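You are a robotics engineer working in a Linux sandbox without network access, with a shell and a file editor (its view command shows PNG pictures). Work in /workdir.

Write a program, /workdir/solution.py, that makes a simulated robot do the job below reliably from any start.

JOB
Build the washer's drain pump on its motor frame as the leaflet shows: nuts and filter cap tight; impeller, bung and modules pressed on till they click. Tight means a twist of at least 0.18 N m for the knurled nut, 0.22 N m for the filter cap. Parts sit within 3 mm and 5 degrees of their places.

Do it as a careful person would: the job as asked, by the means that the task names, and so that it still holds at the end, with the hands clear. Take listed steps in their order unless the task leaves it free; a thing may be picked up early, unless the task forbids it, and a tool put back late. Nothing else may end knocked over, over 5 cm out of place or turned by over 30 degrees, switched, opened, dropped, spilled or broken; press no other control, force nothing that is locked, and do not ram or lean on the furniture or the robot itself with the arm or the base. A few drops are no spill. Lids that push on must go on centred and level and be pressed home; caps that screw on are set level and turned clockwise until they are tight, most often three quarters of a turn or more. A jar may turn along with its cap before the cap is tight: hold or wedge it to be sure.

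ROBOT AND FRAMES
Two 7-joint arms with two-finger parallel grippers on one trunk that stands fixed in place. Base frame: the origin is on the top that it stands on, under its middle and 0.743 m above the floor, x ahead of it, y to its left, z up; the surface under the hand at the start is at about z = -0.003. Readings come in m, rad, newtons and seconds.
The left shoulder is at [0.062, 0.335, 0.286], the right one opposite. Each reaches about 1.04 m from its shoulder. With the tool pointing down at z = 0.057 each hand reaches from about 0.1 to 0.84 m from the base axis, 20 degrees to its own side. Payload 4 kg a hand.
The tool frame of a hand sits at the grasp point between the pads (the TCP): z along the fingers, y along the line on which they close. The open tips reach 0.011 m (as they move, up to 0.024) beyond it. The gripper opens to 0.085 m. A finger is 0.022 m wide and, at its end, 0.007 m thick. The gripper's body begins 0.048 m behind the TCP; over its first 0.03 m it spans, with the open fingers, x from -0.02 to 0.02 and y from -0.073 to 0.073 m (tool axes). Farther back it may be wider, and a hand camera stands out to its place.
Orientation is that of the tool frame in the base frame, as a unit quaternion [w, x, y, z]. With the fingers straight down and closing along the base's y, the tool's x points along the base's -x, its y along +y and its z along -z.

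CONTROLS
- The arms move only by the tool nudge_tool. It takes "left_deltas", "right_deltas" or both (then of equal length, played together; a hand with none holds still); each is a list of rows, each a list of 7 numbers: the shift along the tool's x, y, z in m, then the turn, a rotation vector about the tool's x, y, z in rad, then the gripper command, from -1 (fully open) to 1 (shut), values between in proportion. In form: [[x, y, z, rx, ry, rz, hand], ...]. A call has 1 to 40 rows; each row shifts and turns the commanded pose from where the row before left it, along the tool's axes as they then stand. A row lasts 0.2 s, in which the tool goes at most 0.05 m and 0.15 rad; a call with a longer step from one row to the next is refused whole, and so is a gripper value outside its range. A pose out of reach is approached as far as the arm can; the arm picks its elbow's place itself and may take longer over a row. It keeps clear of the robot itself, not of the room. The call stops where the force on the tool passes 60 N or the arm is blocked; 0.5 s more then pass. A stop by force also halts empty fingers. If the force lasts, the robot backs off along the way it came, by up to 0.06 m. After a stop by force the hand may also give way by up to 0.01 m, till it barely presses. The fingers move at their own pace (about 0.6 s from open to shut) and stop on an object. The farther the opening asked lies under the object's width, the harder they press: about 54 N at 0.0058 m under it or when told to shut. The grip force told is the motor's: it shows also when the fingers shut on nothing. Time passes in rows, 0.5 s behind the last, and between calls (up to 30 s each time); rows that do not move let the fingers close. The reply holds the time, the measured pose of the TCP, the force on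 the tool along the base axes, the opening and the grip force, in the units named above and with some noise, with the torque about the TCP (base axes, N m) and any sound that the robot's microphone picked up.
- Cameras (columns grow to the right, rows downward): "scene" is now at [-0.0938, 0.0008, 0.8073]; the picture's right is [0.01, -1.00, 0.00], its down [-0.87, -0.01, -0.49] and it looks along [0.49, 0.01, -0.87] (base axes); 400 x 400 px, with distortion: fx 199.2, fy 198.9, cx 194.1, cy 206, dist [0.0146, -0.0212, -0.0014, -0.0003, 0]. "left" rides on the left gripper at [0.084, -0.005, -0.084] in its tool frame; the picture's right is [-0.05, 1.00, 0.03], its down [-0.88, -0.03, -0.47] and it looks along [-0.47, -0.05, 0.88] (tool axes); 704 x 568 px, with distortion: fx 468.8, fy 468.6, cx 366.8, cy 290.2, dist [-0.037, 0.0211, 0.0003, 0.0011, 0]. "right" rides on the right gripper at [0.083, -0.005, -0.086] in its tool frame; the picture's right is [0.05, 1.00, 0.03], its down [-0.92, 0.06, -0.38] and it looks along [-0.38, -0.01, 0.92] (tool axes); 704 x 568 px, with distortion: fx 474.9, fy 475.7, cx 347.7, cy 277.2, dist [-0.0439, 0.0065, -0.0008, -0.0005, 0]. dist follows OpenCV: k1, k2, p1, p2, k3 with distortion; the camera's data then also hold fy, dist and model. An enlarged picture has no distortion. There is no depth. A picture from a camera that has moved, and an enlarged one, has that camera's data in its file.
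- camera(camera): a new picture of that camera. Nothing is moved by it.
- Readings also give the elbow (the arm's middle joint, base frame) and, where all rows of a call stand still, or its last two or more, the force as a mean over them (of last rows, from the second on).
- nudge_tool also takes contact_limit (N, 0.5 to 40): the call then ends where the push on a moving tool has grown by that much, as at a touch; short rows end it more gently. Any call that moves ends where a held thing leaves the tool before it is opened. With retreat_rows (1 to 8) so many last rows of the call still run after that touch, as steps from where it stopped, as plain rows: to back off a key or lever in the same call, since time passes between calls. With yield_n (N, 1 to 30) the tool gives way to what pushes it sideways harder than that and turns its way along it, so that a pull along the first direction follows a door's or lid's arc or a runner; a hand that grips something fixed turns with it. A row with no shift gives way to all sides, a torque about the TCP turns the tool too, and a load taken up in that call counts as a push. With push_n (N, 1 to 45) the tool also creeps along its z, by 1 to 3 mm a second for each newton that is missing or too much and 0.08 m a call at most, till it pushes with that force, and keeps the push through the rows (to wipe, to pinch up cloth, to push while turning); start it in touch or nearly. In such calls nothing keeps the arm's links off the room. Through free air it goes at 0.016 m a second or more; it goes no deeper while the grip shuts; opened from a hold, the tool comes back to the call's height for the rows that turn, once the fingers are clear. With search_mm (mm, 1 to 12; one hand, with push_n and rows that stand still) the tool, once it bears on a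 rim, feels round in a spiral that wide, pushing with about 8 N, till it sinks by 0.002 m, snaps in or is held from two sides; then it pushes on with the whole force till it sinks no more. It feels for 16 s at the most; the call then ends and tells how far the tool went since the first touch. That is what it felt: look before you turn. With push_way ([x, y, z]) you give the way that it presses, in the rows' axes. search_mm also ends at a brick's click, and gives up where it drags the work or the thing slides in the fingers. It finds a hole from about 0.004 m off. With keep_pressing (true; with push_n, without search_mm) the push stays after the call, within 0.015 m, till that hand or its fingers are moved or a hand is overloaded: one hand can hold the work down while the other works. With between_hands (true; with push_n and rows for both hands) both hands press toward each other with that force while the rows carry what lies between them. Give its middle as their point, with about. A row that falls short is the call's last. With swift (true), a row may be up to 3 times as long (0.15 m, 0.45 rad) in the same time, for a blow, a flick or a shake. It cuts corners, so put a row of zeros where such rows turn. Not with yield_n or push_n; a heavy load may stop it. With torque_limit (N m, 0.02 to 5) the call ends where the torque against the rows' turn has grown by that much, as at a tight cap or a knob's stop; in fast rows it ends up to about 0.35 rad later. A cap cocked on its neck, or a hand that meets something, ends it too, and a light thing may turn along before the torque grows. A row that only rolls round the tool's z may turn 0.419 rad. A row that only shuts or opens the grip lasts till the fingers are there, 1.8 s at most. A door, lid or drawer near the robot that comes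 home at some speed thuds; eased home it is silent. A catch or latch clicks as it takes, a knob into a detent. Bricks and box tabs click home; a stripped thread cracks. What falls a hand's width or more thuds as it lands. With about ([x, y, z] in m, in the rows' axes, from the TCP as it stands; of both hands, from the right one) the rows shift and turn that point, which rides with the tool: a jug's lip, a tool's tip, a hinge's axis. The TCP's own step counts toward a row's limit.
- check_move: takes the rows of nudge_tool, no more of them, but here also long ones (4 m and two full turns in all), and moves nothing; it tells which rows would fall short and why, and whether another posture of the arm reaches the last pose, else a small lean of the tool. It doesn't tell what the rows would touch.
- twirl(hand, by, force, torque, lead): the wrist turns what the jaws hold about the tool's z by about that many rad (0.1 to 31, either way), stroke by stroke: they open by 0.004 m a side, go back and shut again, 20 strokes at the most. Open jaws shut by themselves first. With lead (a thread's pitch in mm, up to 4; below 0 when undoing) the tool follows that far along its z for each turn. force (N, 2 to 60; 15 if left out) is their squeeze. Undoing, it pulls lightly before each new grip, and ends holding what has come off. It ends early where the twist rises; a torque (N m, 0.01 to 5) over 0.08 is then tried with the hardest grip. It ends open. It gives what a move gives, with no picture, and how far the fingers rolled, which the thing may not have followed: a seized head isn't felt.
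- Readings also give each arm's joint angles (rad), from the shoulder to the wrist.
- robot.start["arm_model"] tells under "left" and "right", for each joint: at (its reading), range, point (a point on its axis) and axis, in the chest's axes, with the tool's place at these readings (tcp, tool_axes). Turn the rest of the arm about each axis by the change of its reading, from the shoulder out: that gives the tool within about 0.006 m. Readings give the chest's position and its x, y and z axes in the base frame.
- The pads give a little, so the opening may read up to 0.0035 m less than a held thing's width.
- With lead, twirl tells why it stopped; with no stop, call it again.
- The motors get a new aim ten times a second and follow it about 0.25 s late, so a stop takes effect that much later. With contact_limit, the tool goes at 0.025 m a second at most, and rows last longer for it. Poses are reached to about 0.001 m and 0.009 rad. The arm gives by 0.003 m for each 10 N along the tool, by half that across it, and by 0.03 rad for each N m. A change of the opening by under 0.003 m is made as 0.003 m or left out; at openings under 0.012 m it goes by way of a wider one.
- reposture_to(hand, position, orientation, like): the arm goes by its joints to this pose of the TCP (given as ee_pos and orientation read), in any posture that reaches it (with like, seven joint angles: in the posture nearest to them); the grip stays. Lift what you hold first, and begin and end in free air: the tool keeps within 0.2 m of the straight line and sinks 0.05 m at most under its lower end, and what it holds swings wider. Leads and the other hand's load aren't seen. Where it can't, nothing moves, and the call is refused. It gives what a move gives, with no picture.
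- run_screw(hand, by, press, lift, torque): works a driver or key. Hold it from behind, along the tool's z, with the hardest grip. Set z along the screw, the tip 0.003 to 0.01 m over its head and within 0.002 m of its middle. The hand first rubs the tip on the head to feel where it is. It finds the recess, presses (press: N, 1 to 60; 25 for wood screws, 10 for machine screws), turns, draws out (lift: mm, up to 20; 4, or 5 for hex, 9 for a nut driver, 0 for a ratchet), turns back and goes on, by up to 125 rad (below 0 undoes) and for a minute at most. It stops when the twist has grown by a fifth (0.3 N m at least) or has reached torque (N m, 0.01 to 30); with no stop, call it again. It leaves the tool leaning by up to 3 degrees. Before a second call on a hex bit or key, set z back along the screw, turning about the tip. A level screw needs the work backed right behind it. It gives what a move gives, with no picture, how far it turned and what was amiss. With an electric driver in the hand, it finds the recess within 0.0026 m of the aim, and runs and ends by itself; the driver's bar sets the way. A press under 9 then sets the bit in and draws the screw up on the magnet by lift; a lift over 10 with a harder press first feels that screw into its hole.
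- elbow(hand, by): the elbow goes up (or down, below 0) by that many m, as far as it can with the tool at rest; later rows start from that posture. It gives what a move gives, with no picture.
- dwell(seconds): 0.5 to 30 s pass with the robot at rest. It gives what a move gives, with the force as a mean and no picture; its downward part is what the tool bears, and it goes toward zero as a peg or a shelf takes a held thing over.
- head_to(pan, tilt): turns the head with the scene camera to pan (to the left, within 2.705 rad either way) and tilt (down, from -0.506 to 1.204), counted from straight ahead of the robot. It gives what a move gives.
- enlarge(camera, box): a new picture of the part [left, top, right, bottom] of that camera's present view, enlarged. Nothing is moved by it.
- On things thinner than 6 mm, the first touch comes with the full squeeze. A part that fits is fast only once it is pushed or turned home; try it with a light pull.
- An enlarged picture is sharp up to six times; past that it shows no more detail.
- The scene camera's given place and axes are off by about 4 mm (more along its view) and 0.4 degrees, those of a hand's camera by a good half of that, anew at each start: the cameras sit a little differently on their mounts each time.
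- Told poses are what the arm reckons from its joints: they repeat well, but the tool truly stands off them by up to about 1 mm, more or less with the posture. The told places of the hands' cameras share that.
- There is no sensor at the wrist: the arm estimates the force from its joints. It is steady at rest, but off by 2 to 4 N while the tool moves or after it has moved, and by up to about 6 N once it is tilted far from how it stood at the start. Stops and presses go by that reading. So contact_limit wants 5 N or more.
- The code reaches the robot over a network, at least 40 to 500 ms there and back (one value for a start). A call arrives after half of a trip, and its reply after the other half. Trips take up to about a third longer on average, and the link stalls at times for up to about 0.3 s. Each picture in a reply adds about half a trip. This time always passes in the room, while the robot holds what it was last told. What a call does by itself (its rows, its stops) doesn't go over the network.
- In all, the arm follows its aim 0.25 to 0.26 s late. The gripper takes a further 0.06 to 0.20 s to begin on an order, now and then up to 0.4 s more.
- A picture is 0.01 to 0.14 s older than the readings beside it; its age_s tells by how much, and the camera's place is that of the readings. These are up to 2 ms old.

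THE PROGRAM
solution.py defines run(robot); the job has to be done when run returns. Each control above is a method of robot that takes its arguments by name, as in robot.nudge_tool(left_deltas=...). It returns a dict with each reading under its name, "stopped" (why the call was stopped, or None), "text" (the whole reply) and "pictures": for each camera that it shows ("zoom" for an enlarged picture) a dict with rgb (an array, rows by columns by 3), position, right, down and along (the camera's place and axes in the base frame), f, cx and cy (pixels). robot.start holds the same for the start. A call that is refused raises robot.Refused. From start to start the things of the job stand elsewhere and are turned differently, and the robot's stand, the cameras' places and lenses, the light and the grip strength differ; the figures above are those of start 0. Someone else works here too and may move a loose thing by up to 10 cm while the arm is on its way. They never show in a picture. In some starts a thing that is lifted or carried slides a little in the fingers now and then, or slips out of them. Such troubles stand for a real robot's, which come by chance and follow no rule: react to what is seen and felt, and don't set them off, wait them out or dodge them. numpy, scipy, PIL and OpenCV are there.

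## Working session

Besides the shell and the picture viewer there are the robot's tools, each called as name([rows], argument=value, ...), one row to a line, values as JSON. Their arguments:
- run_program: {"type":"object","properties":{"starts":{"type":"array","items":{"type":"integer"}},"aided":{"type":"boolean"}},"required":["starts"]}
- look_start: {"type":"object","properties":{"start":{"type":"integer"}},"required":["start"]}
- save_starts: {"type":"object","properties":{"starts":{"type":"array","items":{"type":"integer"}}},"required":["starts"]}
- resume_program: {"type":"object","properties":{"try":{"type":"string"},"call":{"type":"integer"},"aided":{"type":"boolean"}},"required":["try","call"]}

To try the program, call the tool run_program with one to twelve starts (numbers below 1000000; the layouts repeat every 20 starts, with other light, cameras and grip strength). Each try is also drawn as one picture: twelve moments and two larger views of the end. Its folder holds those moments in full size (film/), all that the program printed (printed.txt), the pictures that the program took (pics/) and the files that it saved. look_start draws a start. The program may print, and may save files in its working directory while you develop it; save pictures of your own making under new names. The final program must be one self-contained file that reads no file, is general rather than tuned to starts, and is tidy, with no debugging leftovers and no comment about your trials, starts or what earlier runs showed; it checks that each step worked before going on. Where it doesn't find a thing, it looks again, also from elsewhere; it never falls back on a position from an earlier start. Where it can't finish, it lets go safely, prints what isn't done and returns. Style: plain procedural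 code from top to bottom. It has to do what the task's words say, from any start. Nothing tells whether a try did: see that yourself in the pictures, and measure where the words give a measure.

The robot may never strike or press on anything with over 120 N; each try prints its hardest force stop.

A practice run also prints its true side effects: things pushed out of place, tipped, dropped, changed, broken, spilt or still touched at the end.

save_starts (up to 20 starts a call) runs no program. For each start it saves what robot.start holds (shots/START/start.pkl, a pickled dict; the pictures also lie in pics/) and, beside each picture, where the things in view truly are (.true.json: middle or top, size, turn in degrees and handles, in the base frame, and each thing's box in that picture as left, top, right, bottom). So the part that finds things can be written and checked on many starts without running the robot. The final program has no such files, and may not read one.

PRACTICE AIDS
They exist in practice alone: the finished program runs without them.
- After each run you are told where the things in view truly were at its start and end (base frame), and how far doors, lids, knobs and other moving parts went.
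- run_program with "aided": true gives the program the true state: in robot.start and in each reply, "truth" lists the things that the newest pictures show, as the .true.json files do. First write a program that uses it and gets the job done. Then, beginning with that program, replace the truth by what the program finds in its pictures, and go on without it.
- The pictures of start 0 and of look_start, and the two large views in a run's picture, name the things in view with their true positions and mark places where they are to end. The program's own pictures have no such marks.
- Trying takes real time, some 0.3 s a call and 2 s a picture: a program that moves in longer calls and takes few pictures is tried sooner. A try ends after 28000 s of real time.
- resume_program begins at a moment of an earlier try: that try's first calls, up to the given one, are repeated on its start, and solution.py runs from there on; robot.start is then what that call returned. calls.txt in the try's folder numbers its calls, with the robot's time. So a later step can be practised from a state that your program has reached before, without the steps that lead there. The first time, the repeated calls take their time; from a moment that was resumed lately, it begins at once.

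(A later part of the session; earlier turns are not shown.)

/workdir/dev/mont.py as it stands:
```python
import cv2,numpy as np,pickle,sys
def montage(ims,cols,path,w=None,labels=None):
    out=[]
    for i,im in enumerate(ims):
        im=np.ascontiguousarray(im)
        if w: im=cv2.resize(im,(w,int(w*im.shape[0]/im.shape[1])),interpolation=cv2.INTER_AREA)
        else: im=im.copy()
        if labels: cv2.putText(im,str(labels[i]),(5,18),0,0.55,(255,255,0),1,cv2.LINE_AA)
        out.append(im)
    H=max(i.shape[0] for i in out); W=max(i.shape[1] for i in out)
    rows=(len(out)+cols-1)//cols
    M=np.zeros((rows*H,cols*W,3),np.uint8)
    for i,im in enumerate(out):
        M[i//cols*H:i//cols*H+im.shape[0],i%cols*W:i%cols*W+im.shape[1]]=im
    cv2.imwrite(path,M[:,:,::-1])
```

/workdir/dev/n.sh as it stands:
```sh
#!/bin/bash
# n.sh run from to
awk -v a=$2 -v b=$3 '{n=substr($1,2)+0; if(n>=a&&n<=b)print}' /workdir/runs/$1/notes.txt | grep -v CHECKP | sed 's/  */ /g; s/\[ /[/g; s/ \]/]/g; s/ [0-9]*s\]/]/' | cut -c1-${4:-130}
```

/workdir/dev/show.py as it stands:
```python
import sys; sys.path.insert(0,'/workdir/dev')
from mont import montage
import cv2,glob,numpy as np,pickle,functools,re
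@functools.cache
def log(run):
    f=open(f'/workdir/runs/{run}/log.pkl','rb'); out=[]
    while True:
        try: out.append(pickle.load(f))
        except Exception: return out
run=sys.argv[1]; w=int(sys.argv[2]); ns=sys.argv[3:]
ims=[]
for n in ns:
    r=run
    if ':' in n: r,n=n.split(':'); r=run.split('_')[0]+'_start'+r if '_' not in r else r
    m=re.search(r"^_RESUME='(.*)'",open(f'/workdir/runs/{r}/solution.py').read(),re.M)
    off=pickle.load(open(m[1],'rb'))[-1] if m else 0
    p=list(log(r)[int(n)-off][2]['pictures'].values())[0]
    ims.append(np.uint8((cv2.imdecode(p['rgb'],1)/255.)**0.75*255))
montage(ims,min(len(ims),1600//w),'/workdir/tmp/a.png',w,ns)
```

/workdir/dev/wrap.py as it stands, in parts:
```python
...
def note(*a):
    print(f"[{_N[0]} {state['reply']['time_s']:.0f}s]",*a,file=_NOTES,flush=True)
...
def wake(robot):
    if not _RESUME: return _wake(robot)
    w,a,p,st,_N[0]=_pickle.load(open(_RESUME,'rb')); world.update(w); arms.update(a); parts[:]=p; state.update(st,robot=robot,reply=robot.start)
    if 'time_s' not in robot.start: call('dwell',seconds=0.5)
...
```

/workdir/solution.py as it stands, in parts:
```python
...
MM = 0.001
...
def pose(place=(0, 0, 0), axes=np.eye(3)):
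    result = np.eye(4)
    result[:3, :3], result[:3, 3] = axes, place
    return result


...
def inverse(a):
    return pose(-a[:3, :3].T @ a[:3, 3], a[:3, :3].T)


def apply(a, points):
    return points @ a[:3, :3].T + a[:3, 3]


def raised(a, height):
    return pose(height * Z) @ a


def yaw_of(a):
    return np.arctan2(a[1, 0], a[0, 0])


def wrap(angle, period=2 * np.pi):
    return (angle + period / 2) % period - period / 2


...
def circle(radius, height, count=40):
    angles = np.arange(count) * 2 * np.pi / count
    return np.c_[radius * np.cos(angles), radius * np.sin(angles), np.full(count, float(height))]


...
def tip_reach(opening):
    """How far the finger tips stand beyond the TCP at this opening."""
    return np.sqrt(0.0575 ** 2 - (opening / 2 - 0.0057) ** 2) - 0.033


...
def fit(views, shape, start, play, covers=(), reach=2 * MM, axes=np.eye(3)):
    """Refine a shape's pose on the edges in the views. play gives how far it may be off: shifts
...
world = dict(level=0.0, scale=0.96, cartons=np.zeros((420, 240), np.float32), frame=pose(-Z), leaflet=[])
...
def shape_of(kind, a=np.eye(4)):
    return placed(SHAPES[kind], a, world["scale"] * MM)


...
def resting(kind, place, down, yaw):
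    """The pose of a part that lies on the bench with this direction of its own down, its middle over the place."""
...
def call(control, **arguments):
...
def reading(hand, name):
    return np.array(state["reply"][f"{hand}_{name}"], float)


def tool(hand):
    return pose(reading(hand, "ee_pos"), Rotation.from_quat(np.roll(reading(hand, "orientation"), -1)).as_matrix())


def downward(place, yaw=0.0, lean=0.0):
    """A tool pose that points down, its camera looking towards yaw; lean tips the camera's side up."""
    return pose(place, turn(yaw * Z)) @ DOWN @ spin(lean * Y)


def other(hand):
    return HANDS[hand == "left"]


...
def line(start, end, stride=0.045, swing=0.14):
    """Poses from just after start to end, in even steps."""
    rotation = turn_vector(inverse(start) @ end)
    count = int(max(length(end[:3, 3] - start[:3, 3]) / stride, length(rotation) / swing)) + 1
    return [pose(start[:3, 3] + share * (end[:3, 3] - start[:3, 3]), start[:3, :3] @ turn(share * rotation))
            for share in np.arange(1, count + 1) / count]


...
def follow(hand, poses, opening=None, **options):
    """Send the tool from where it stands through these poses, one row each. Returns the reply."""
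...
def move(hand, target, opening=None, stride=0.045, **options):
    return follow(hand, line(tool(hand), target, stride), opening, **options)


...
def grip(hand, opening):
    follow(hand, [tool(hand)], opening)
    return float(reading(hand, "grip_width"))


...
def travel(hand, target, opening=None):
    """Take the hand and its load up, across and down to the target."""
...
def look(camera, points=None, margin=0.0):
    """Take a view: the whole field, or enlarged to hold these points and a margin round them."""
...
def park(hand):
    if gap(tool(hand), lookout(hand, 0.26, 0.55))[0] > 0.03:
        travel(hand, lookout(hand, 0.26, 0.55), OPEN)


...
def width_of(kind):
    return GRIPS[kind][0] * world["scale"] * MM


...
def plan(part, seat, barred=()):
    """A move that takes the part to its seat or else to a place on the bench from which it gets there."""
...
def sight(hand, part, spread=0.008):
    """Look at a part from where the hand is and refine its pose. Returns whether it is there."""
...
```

View /workdir/tmp/a.png

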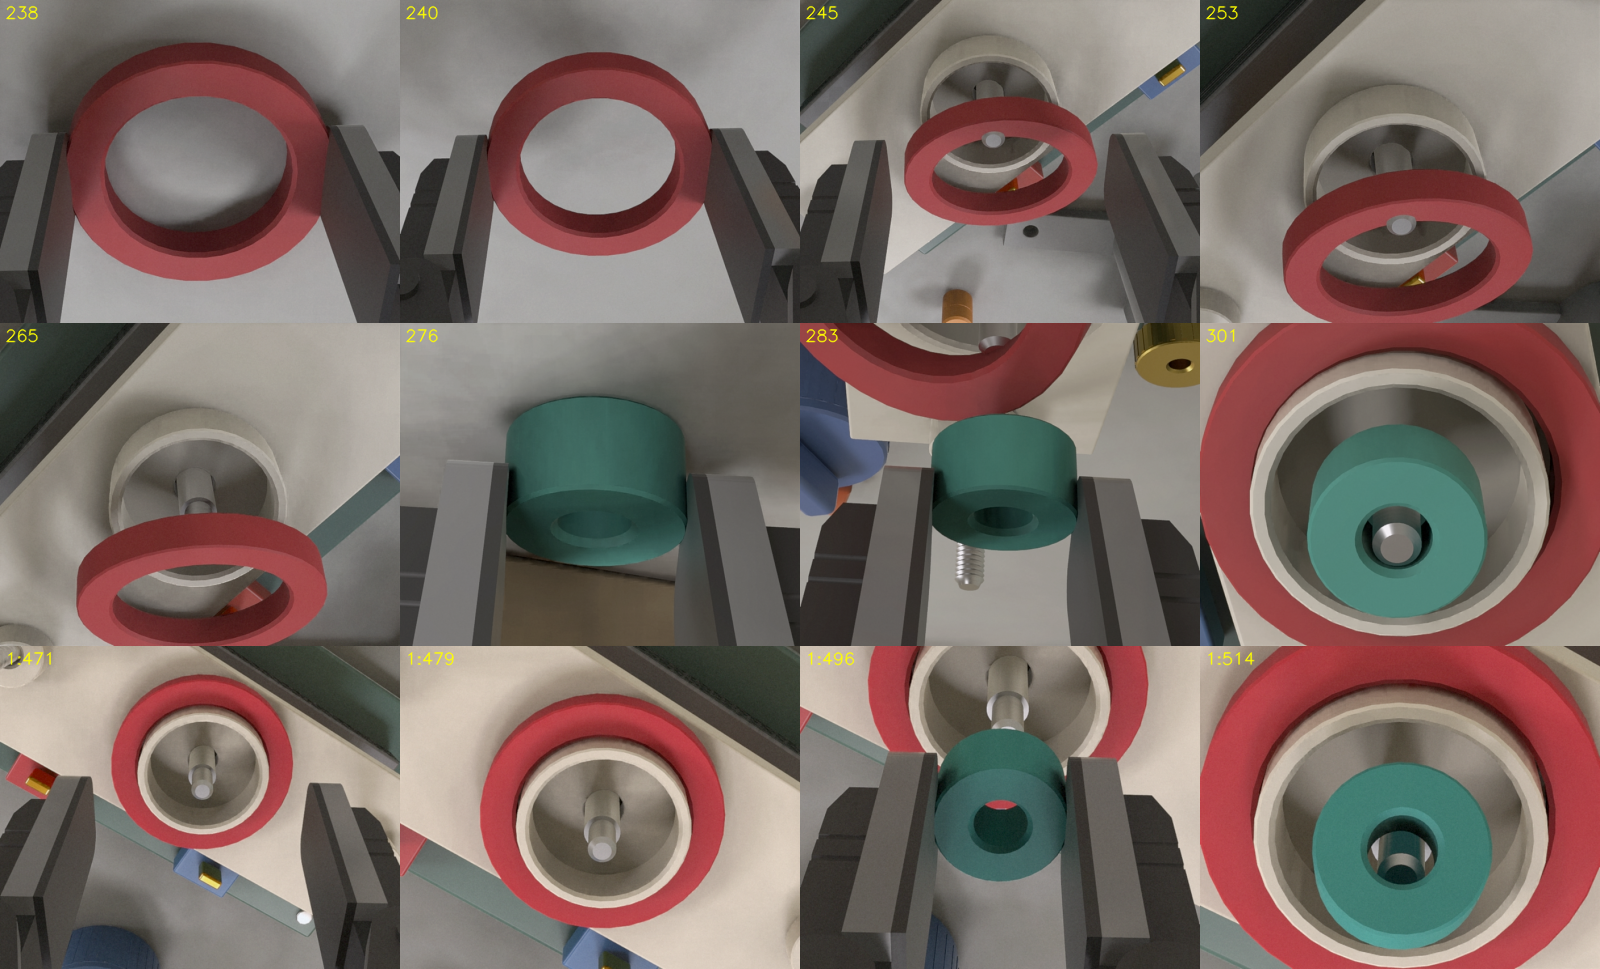

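View /workdir/runs/017_start1/film.png

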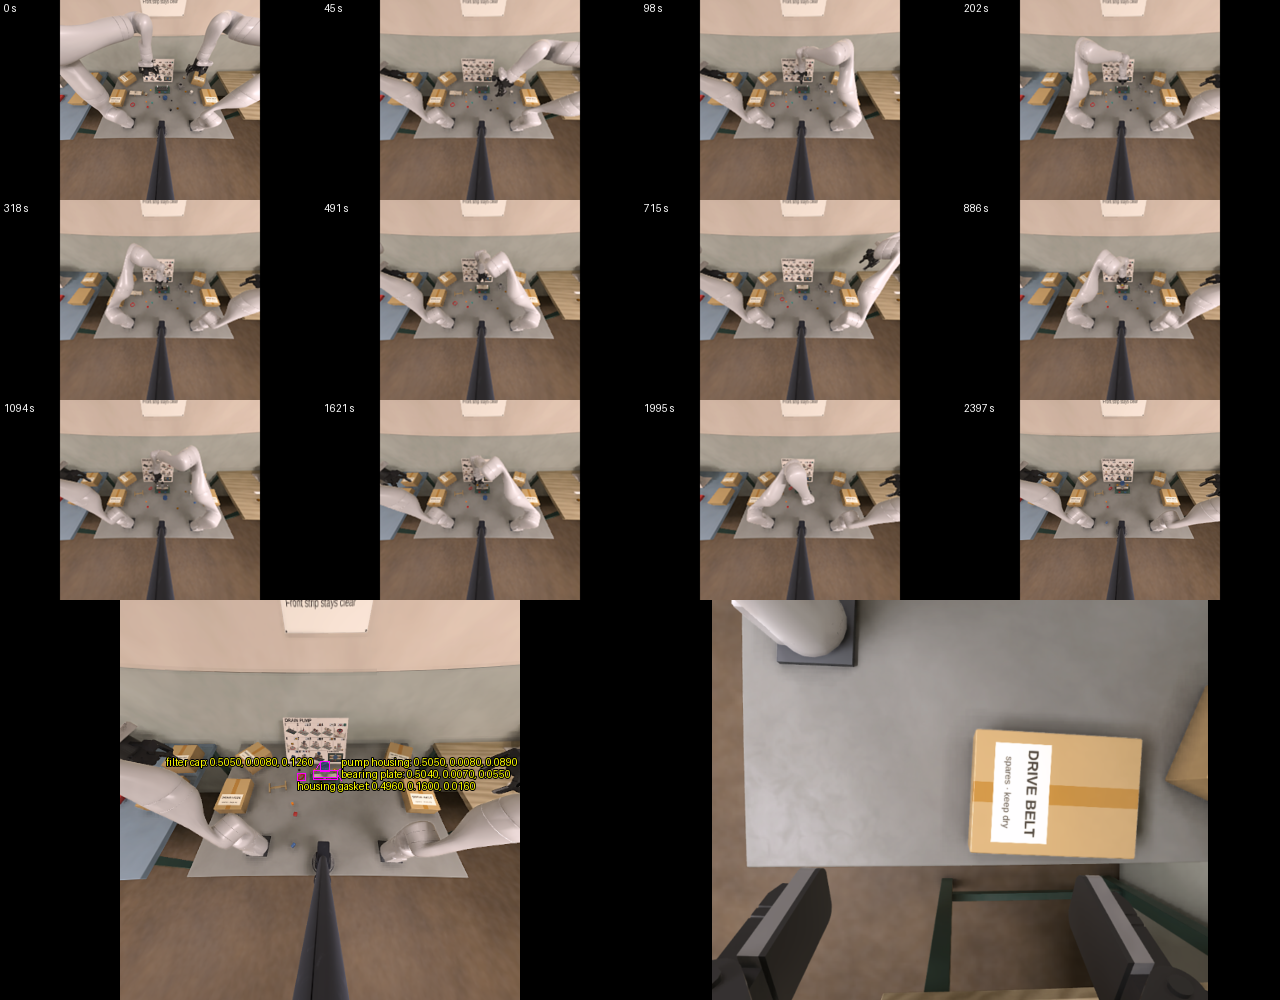

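```bash
cd /workdir && cat runs/017_start1/printed.txt | head -60 | cut -c1-250; python dev/show.py 014_start0 400 259 261 263 264 266 217 231 245 2>&1 | tail -1; sed -n 1,80p runs/014_start0/calls.txt | tail -25 | cut -c1-100; grep -n "wall" -B3 -A10 runs/014_start0/solution.py | tail -40 | cut -c1-250
```

```text
not done: capacitor
IndexError: list index out of range
56 71.5 s enlarge
57 71.8 s check_move
58 76.8 s nudge_tool
59 77.8 s nudge_tool
60 79.0 s dwell
61 79.2 s enlarge
62 79.5 s check_move
63 81.4 s nudge_tool
64 82.5 s nudge_tool
65 83.7 s dwell
66 83.8 s enlarge
67 84.2 s check_move
68 88.1 s nudge_tool
69 89.2 s nudge_tool
70 90.3 s dwell
71 90.5 s enlarge
72 90.9 s check_move
73 93.6 s nudge_tool
74 94.7 s nudge_tool
75 95.9 s dwell
76 96.0 s enlarge
77 98.8 s check_move
78 100.7 s nudge_tool
79 101.7 s nudge_tool
80 103.0 s nudge_tool
76-                     [-half_x, -half_y, height], [half_x, -half_y, height]], float)
77-
78-
79:def walls(outline):
80-    normals = unit(np.cross(np.roll(outline, -1, 0) - outline, Z))
81-    return np.c_[normals, -(normals * outline).sum(1)]
82-
83-
84-def solid(points, outline, low, high, bore, rims, at):
85:    planes = np.vstack([walls(outline), [0, 0, 1, -high], [0, 0, -1, low]])
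86-    body = dict(points=np.vstack(points), planes=planes, rims=rims,
87:                bore=np.zeros((0, 4)) if bore is None else walls(bore))
88-    return placed([body], pose((*at, 0)))
89-
90-
91-def disc(radius, low, high, bevel=0.0, bore=0.0, at=(0, 0)):
92-    points = [circle(radius - bevel, low), circle(radius, low + bevel),
93-              circle(radius, high - bevel), circle(radius - bevel, high)]
94-    rims = []
95-    for height, side in ((high, 1), (low, -1)):
96-        rings = {(radius, bevel), (radius - bevel, 0.0)} | ({(bore, 0.9), (bore + 0.9, 0.0)} if bore else set())
97-        rims += [(circle(size, height - side * sunk), side * Z) for size, sunk in sorted(rings)]
--
1308-        move(h,raised(T,0.001),stride=0.005,contact_limit=8); grip(h,w+0.008)
1309-    travel(h,raised(part['pose']@step['grasp'],0.05),0.018); sight(h,part)
1310-    T=part['pose']@step['grasp']@pose((0,0.0235,tip_reach(w)-tip_reach(0.008)-0.0015)); off=-0.0235*Y
1311:    move(h,raised(T,0.02)); move(h,T,stride=0.005,contact_limit=8); see('open'); grip(h,0.009); see('wall9')
1312:    note(extra(move(h,raised(T,0.05),stride=0.015))); see('up'); move(h,T,stride=0.005,contact_limit=8); grip(h,0.004); see('wall4')
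1313-    note(extra(move(h,raised(T,0.05),stride=0.015))); see('up')
1314-    look('scene',apply(tool(h),circle(0.04,0.015)+off),0.006); note('scene')
1315-
1316-
1317-# ---- dev logging wrapper
1318-import pickle as _pickle, time as _time, os as _os, copy as _copy
1319-np.set_printoptions(precision=2,suppress=True,linewidth=200)
1320-_LOG=open('log.pkl','wb'); _NOTES=open('notes.txt','w'); _N=[0]
1321-def note(*a):
1322-    print(f"[{_N[0]} {state['reply']['time_s']:.0f}s]",*a,file=_NOTES,flush=True)
```

```bash
cd /workdir && dev/n.sh 017_start1 589 680 120; python dev/show.py 017_start1 400 533 540 547 553 558 579 588 589 && echo ok
```

```text
[589] sight impeller left 0.57 [-0.52 -0.45 0.05] [0.05 0.01 0.2]
[589] == plan housing right 0.00 lean 0 
[596] sight housing right 0.75 [0.6 -0.27 1.05] [0.03 0.25 0.05]
[600] gripped 48.9 of 48.9, 41 N, 0.78 [0.73 -0.12 0.16]
[602] hold 0.75/0.80 [-0.11 -0.03 0.06] [0.06 -0.12 0.] w 48.9
[607] hold 0.72/0.80 [-0.04 -0.03 -0.08] [0.08 -0.13 -0.02] w 48.9
[608] frame 0.73 [0.53 -0.01 -0.1]
[611] lowered [0.19 -0.27 0.52] [-0.7 -2.8 2.9] False None
[611] end [0.19 -0.27 0.52]
[614] frame 0.74 [0.34 0.08 0.13]
[615] sight housing right 0.76 [-0.18 0.74 -0.15] [0.13 -0.18 0.05]
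[615] == plan buffer left 0.00 lean 0 
[622] sight buffer left 0.97 [0.18 -0.56 0.05] [0.01 0. 0.25]
[626] gripped 16.0 of 16.9, 6 N, 0.94 [1.36 0.55 -0.09]
[628] hold 0.99/0.94 [-0.83 -0.02 0.95] [0.13 -0.83 0.07] w 16.0
[633] hold 0.98/0.94 [0.3 0.09 -0.39] [-0.24 0.12 0.1] w 16.0
[634] frame 0.61 [-0.05 -0.08 0.08]
[637] lowered [-0.19 -0.08 -1.13] [0.1 -0.7 2.] False None
[637] end [-0.19 -0.08 -1.13]
[640] frame 0.63 [-0.06 0.19 0.09]
[641] sight buffer left 0.94 [-0.36 0.24 0.05] [-0. -0.01 -0.57]
[641] == plan buffer right 0.00 lean -0 
[649] sight buffer right 0.98 [-0.25 -0.62 0.37] [-0.03 0.02 0.22]
[653] gripped 16.0 of 16.9, 6 N, 0.84 [-0.17 0.58 -0.27]
[655] hold 0.93/0.85 [-0.87 0.1 0.97] [-0.65 -1.11 -0.07] w 16.0
[660] hold 0.89/0.85 [0.19 -0. -0.2] [-0.39 0.2 -0.03] w 16.0
[661] frame 0.70 [0.23 0.42 0.26]
[664] lowered [0.76 0.9 3.05] [-1.1 -2.5 5.1] False None
[665] push 12 {'search_mm': 3} [1.3 -1.2 -2.2] ['the right tool went since the first touch: [0.0004, 0.001, -0.0053]', '
[665] searched [1.16 1.7 -2.25]
[665] end [1.16 1.7 -2.25]
[668] frame 0.72 [0.29 0.01 0.24]
[669] sight buffer right 0.35 [-0.56 0.39 0.01] [0. -0. 1.89]
[669] !!!! NOT SEATED buffer
[669] == plan nut left 0.00 lean -0 
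[677] sight nut left 0.98 [-0.24 -1.13 -0.06] [0.03 0.02 3.23]
ok
```

View /workdir/tmp/a.png

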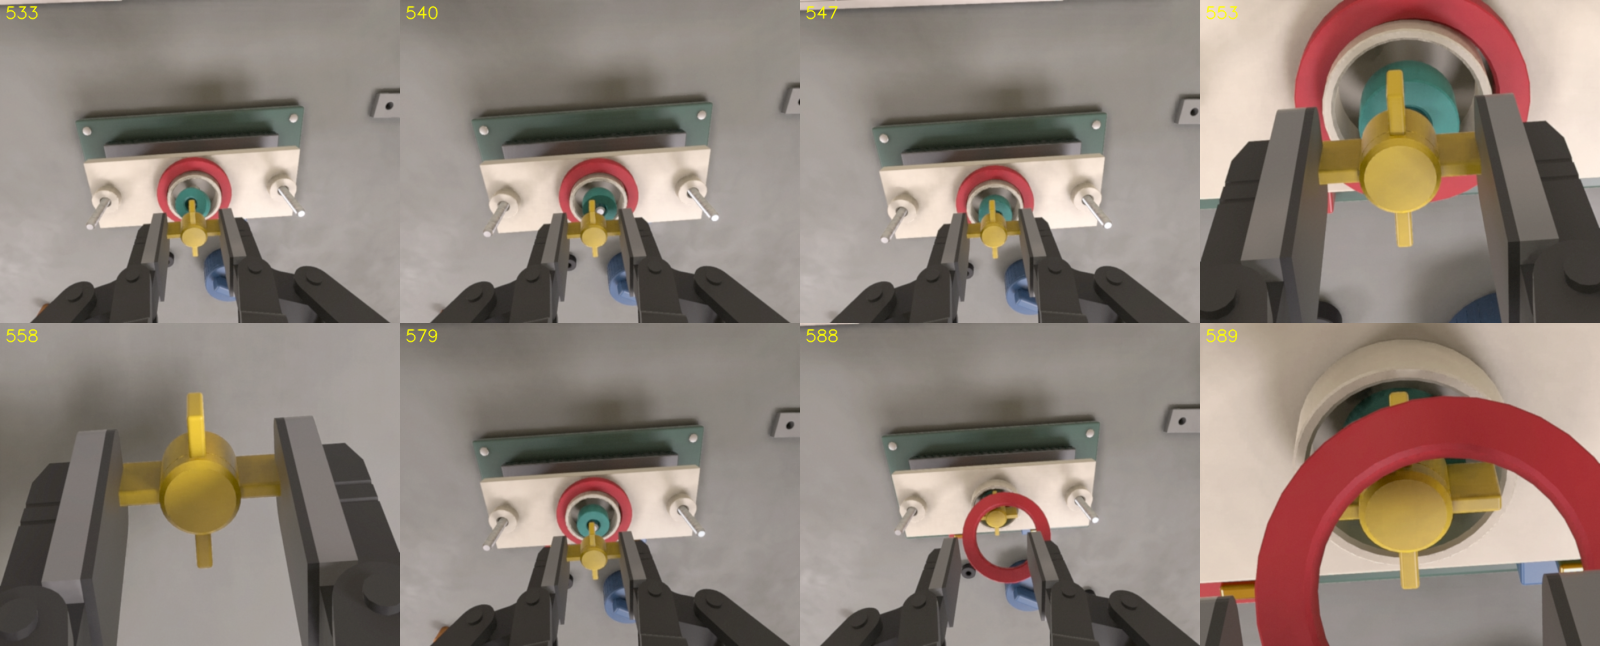

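```bash
cd /workdir && cat > dev/e9.py <<'EOF'
def run(robot):
    wake(robot); s=world['scale']*MM
    part=[p for p in parts if p['kind']=='gasket'][0]; seat=world['frame']@pose(64*s*Z)
    step=plan(part,seat); h=step['hand']; park(other(h)); w=width_of('gasket'); sh=shape_of('gasket')
    yaw=yaw_of(part['pose']@step['grasp'])+np.pi
    def see(what,held):
        v=look(h,apply(tool(h),circle(0.045,0.015)),0.006)
        r=[fit([v],sh,v['tool']@pose(d*Z)@held,[3*MM,3*MM,3*MM,0.1,0.15,0.03],axes=v['tool'][:3,:3]) for d in (0,0.003)]
        wh,su=max(r,key=lambda e:e[1]); r=inverse(v['tool'])@wh; g=float(reading(h,'grip_width'))
        note('pic',what,'%.2f'%su,'bottom past tips',(r[:3,3]-tip_reach(g)*Z)/MM,'tilt',np.degrees(r[:2,2]),'w %.1f'%(g/MM),reading(h,'grip_force'))
        return r
    for sq in (0,1.5,3,5,8,14):
        travel(h,downward(part['pose'][:3,3]+0.06*Z,yaw),w+0.01)
        if not sight(h,part,0.03): break
        sight(h,part); T=downward(np.r_[part['pose'][:2,3],world['level']+tip_reach(w-sq*MM)],yaw)
        move(h,raised(T,0.015)); move(h,raised(T,0.012))
        move(h,raised(T,-0.008),stride=0.002,contact_limit=6); g=float(reading(h,'grip_width'))
        floor=tool(h)[2,3]-tip_reach(g); note('floor',(floor-world['level'])/MM,reading(h,'wrist_force'))
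        T[2,3]=floor+tip_reach(w-sq*MM)+0.2*MM
        follow(h,[T]*3); note('at',(tool(h)[:3,3]-T[:3,3])/MM,reading(h,'wrist_force'))
        grip(h,w-sq*MM); held=see('sq%s'%sq,inverse(tool(h))@part['pose'])
        move(h,raised(T,0.025),stride=0.005); held=see('up',held)
        U=tool(h); 
        for _ in range(2): follow(h,line(U,pose(0.09*Z)@U)+line(pose(0.09*Z)@U,U))
        call('dwell',seconds=8); held=see('late',held)
        move(h,raised(T,0.002),stride=0.005,contact_limit=8); grip(h,w+0.02); see('open',held)
        move(h,raised(T,0.03),stride=0.005); look(h,apply(tool(h),circle(0.06,0.03)),0.006); note('pic left')
        part['pose']=resting('gasket',tool(h)[:3,3],-Z,0)
EOF
cat > ex <<'EOF'
#!/bin/bash
# ex experiment checkpoint
cd /workdir; cat src/*.py dev/$1.py dev/wrap.py > solution.py; echo "_RESUME='/workdir/runs/$2'" >> solution.py; python -m py_compile solution.py
EOF
chmod +x ex; ./ex e9 017_start0/ck04.pkl; grep CHECKP runs/017_start0/notes.txt | tr '\n' ' '
```

```text
[116 158s] CHECKPOINT 0 [139 215s] CHECKPOINT 1 [179 274s] CHECKPOINT 2 [203 306s] CHECKPOINT 3 [227 339s] CHECKPOINT 4 [265 394s] CHECKPOINT 5 [301 462s] CHECKPOINT 6 [334 529s] CHECKPOINT 7 [361 583s] CHECKPOINT 8 [385 619s] CHECKPOINT 9 [408 647s] CHECKPOINT 10 [445 855s] CHECKPOINT 11 [479 1061s] CHECKPOINT 12 [503 1100s] CHECKPOINT 13 [534 1192s] CHECKPOINT 14 
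```

resume_program(try="017_start0", call=227)

```text
start 0: the program ran to its end; ended at 451 s after 76 calls; force stops 0; side effects: dp gasket is still touched; picture: runs/018_start0/film.png
truly, at the start (base frame, m): magnet rotor middle [0.548, 0.143, 0.029], turned -99.0 degrees; copper coil middle [0.515, -0.181, 0.011], turned 139.0 degrees; copper coil middle [0.634, -0.453, 0.011], turned 159.0 degrees; bearing plate middle [0.255, 0.31, 0.008], turned -103.0 degrees; shaft seal middle [0.437, -0.479, 0.003], turned -131.0 degrees; housing gasket middle [0.351, 0.165, 0.001]; pump housing middle [0.342, -0.029, 0.028], turned -139.0 degrees; rubber buffer middle [0.442, 0.163, 0.002], turned 29.0 degrees; lint filter middle [0.35, -0.299, 0.019], turned 68.0 degrees; impeller middle [0.353, -0.165, 0.004], turned 74.0 degrees; knurled nut middle [0.204, 0.179, 0.005], turned -17.0 degrees; knurled nut middle [0.548, -0.154, 0.005], turned 23.0 degrees; filter cap middle [0.433, -0.202, 0.018], turned -67.0 degrees; drain bung middle [0.376, 0.076, 0.006], turned 44.0 degrees; cut-out module middle [0.434, -0.27, 0.005], turned -12.0 degrees; capacitor module middle [0.352, -0.216, 0.005], turned 132.0 degrees
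truly, at the end (base frame, m): magnet rotor middle [0.484, -0.044, 0.052], turned -129.0 degrees; copper coil middle [0.485, -0.072, 0.035], turned -179.0 degrees; bearing plate middle [0.485, -0.043, 0.063], turned -89.0 degrees; shaft seal middle [0.437, -0.479, 0.003], turned -131.0 degrees; housing gasket middle [0.347, 0.157, 0.035]; pump housing middle [0.342, -0.029, 0.028], turned -139.0 degrees; rubber buffer middle [0.442, 0.163, 0.002], turned 29.0 degrees; rubber buffer middle [0.296, -0.331, 0.002], turned -78.0 degrees; lint filter middle [0.35, -0.299, 0.019], turned 68.0 degrees; impeller middle [0.353, -0.165, 0.004], turned 74.0 degrees; knurled nut middle [0.204, 0.179, 0.005], turned -17.0 degrees; knurled nut middle [0.548, -0.154, 0.005], turned 23.0 degrees; filter cap middle [0.433, -0.202, 0.018], turned -67.0 degrees; drain bung middle [0.376, 0.076, 0.006], turned 44.0 degrees; cut-out module middle [0.434, -0.27, 0.005], turned -12.0 degrees; capacitor module middle [0.352, -0.216, 0.005], turned 132.0 degrees
```

```bash
cd /workdir; dev/n.sh 018_start0 0 999 140; python dev/show.py 018_start0 320 $(grep pic runs/018_start0/notes.txt | sed 's/\[//; s/ .*//') && echo ok
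```

```text
[234] sight gasket left 0.99 [-0.36 0.11 0.07] [0. 0.04 0.24]
[235] sight gasket left 0.99 [-0.01 -0.06 0.07] [0.04 0.06 0.23]
[238] floor -0.1527594360353165 [1.2 1.2 -1.1]
[239] at [-0.38 0.23 0.48] [-0.8 1.9 -1.1]
[241] pic sq0 0.97 bottom past tips [0.09 -0.64 0.63] tilt [0.28 -0.06] w 56.1 0.0
[243] pic up 0.22 bottom past tips [-1.75 -0.99 3.75] tilt [4.6 1.83] w 56.1 0.1
[247] pic late 0.21 bottom past tips [-2.87 -1.12 3.34] tilt [11.48 4.14] w 56.1 0.0
[250] pic open 0.99 bottom past tips [-0.64 -0.33 7.61] tilt [0.37 0.03] w 76.0 0.0
[252] pic left
[257] sight gasket left 0.99 [-0.15 0.58 -0.46] [-0.04 0.02 0.53]
[258] sight gasket left 0.99 [-0.02 -0.04 0.03] [0.02 0.1 0.14]
[261] floor 0.047240563964682285 [-1.1 2. -1.]
[262] at [0.08 0.56 -0.03] [-1.5 1.5 -2.4]
[264] pic sq1.5 0.97 bottom past tips [0.07 -0.22 0.19] tilt [0.36 0.] w 53.9 0.0
[266] pic up 0.23 bottom past tips [-1.22 -2.22 1.75] tilt [7.47 8.18] w 53.9 0.0
[270] pic late 0.20 bottom past tips [-4. -2.16 2.28] tilt [22.93 7.56] w 53.9 0.1
[273] pic open 0.99 bottom past tips [-0.09 -0.28 8.06] tilt [0.34 0.28] w 76.0 0.0
[275] pic left
[280] sight gasket left 0.99 [-0.31 0.76 -0.3] [0.09 0.02 1.25]
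[281] sight gasket left 0.99 [0.01 -0.01 0.11] [0.11 0.09 0.54]
[284] floor -0.0527594360353171 [-1.7 1.6 -0.8]
[285] at [0.3 -0.35 -0.32] [-2.2 2.1 -1.6]
[287] pic sq3 0.98 bottom past tips [-0.96 -0.04 0.74] tilt [0.9 -0.34] w 52.7 0.2
[289] pic up 0.35 bottom past tips [3.04 -0.44 0.82] tilt [-3.49 1.05] w 52.7 0.1
[293] pic late 0.95 bottom past tips [0.54 1.47 8.05] tilt [0.5 -12.89] w 52.7 0.0
[296] pic open 0.22 bottom past tips [-3.85 4.22 18.54] tilt [2. -13.02] w 76.0 0.1
[298] pic left
[303] sight gasket left 0.19 [-21.86 8. 0.06] [0.02 0.01 -1.55]
ok
```

View /workdir/tmp/a.png

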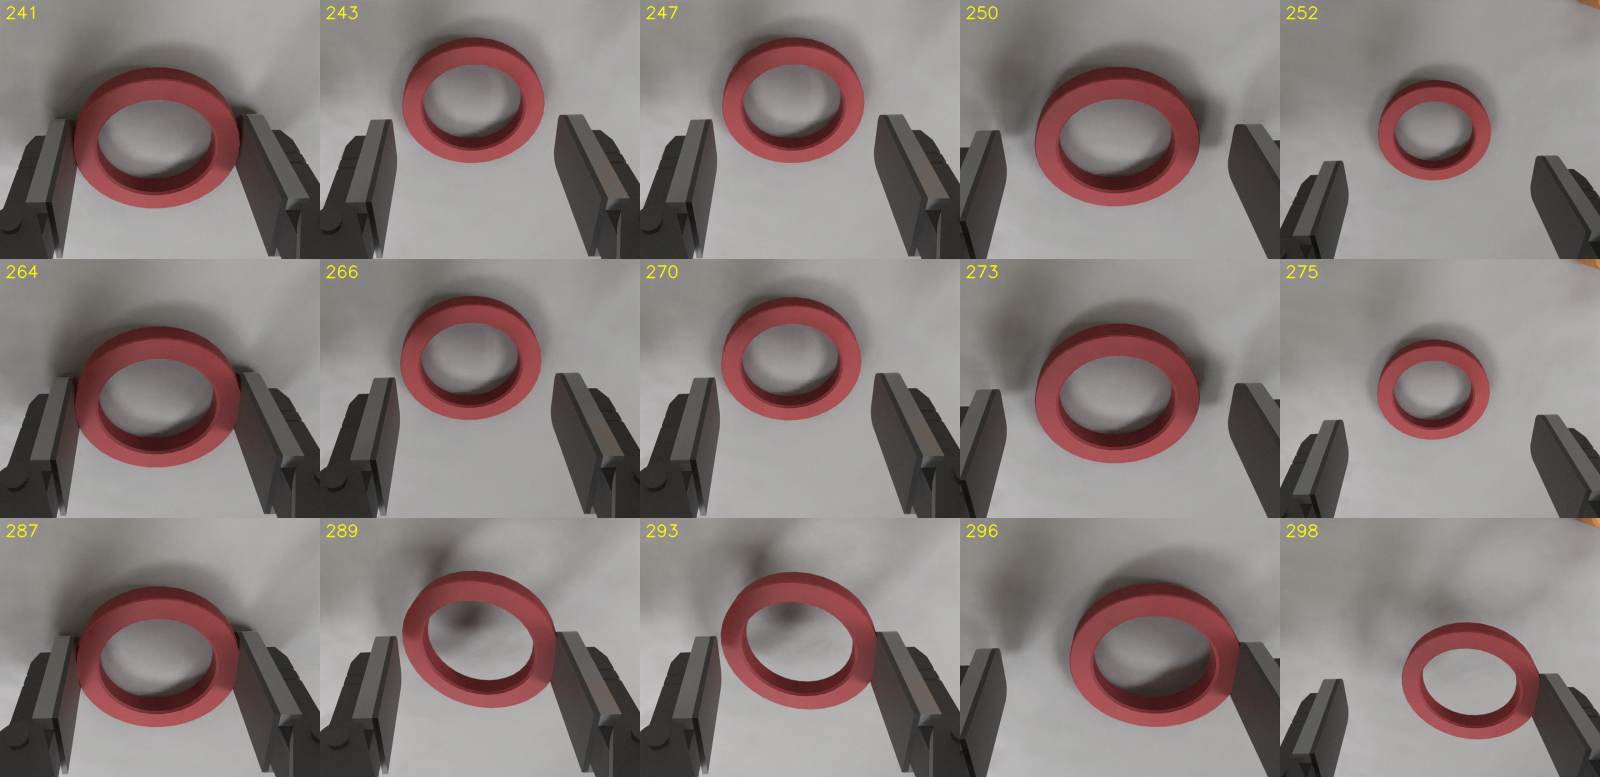

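```bash
cd /workdir && python dev/show.py 018_start0 800 287 289 296 298 && echo ok
```

```text
ok
```

View /workdir/tmp/a.png

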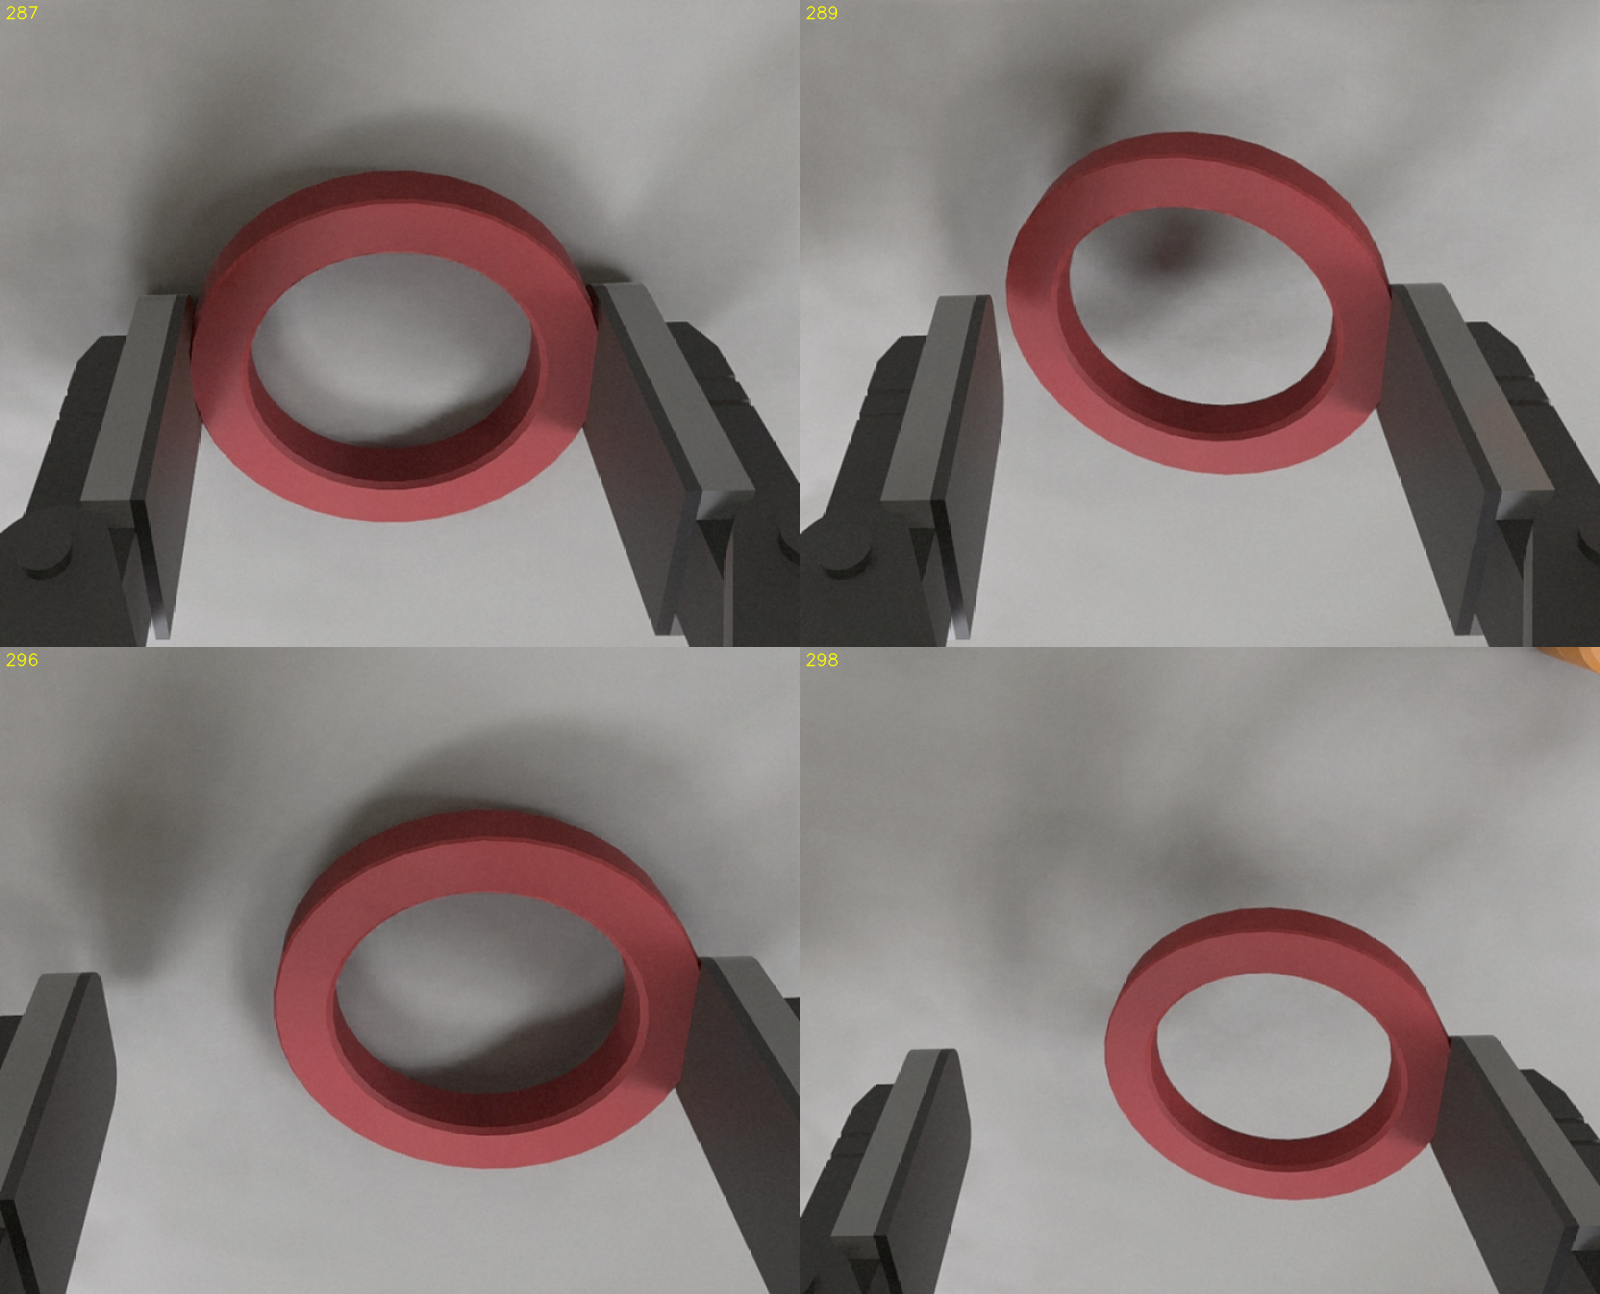

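```bash
cd /workdir && grep pic runs/015_start0/notes.txt | head -8 | cut -c1-100;  grep pic runs/016_start0/notes.txt | head -5| cut -c1-100; python dev/show.py 016_start0 400 $(grep pic runs/016_start0/notes.txt | head -5 | sed 's/\[//; s/ .*//') $(grep pic runs/015_start0/notes.txt | head -5 | sed 's/\[/015_start0:/; s/ .*//') 014_start0:244 014_start0:248 014_start0:258 014_start0:260 014_start0:262 014_start0:267 && echo ok
```

```text
[221 335s] pic over 0.0524 0.1 [-0.1  1.6 -1.8]
[227 340s] pic down 0.0524 1.1 [-0.7  1.1  2.8]
[229 342s] pic open 0.0632 0.0 [ 0.6  1.4 -2. ]
[231 343s] pic wide 0.0803 0.1 [ 0.3  1.3 -2.7]
[233 345s] pic zfit gasket [ 0.06  0.12 64.56] [ 0.86 -0.9   0.83] 0.98
[239 352s] pic pressed 0.0409 0.8 [-0.5  2.1  4.8]
[241 354s] pic zfit gasket [ 0.11 -1.16 63.77] [-0.13 -0.29 -0.32] 0.98
[257 381s] pic over 0.0208 4.1 [ 1.1 -0.6 -0.4]
[221 335s] pic over 0.0505 0.0 [-0.2  1.6 -1.6]
[227 340s] pic down 0.0505 0.8 [-2.   1.1  2.5]
[229 342s] pic open 0.0676 0.1 [ 0.7  2.1 -2.1]
[231 344s] pic slid 0.0673 0.0 [-2.2  4.8 -0.9]
[233 346s] pic zfit gasket [-1.56 -0.05 63.96] [1.16 0.88 0.87] 0.96
ok
```

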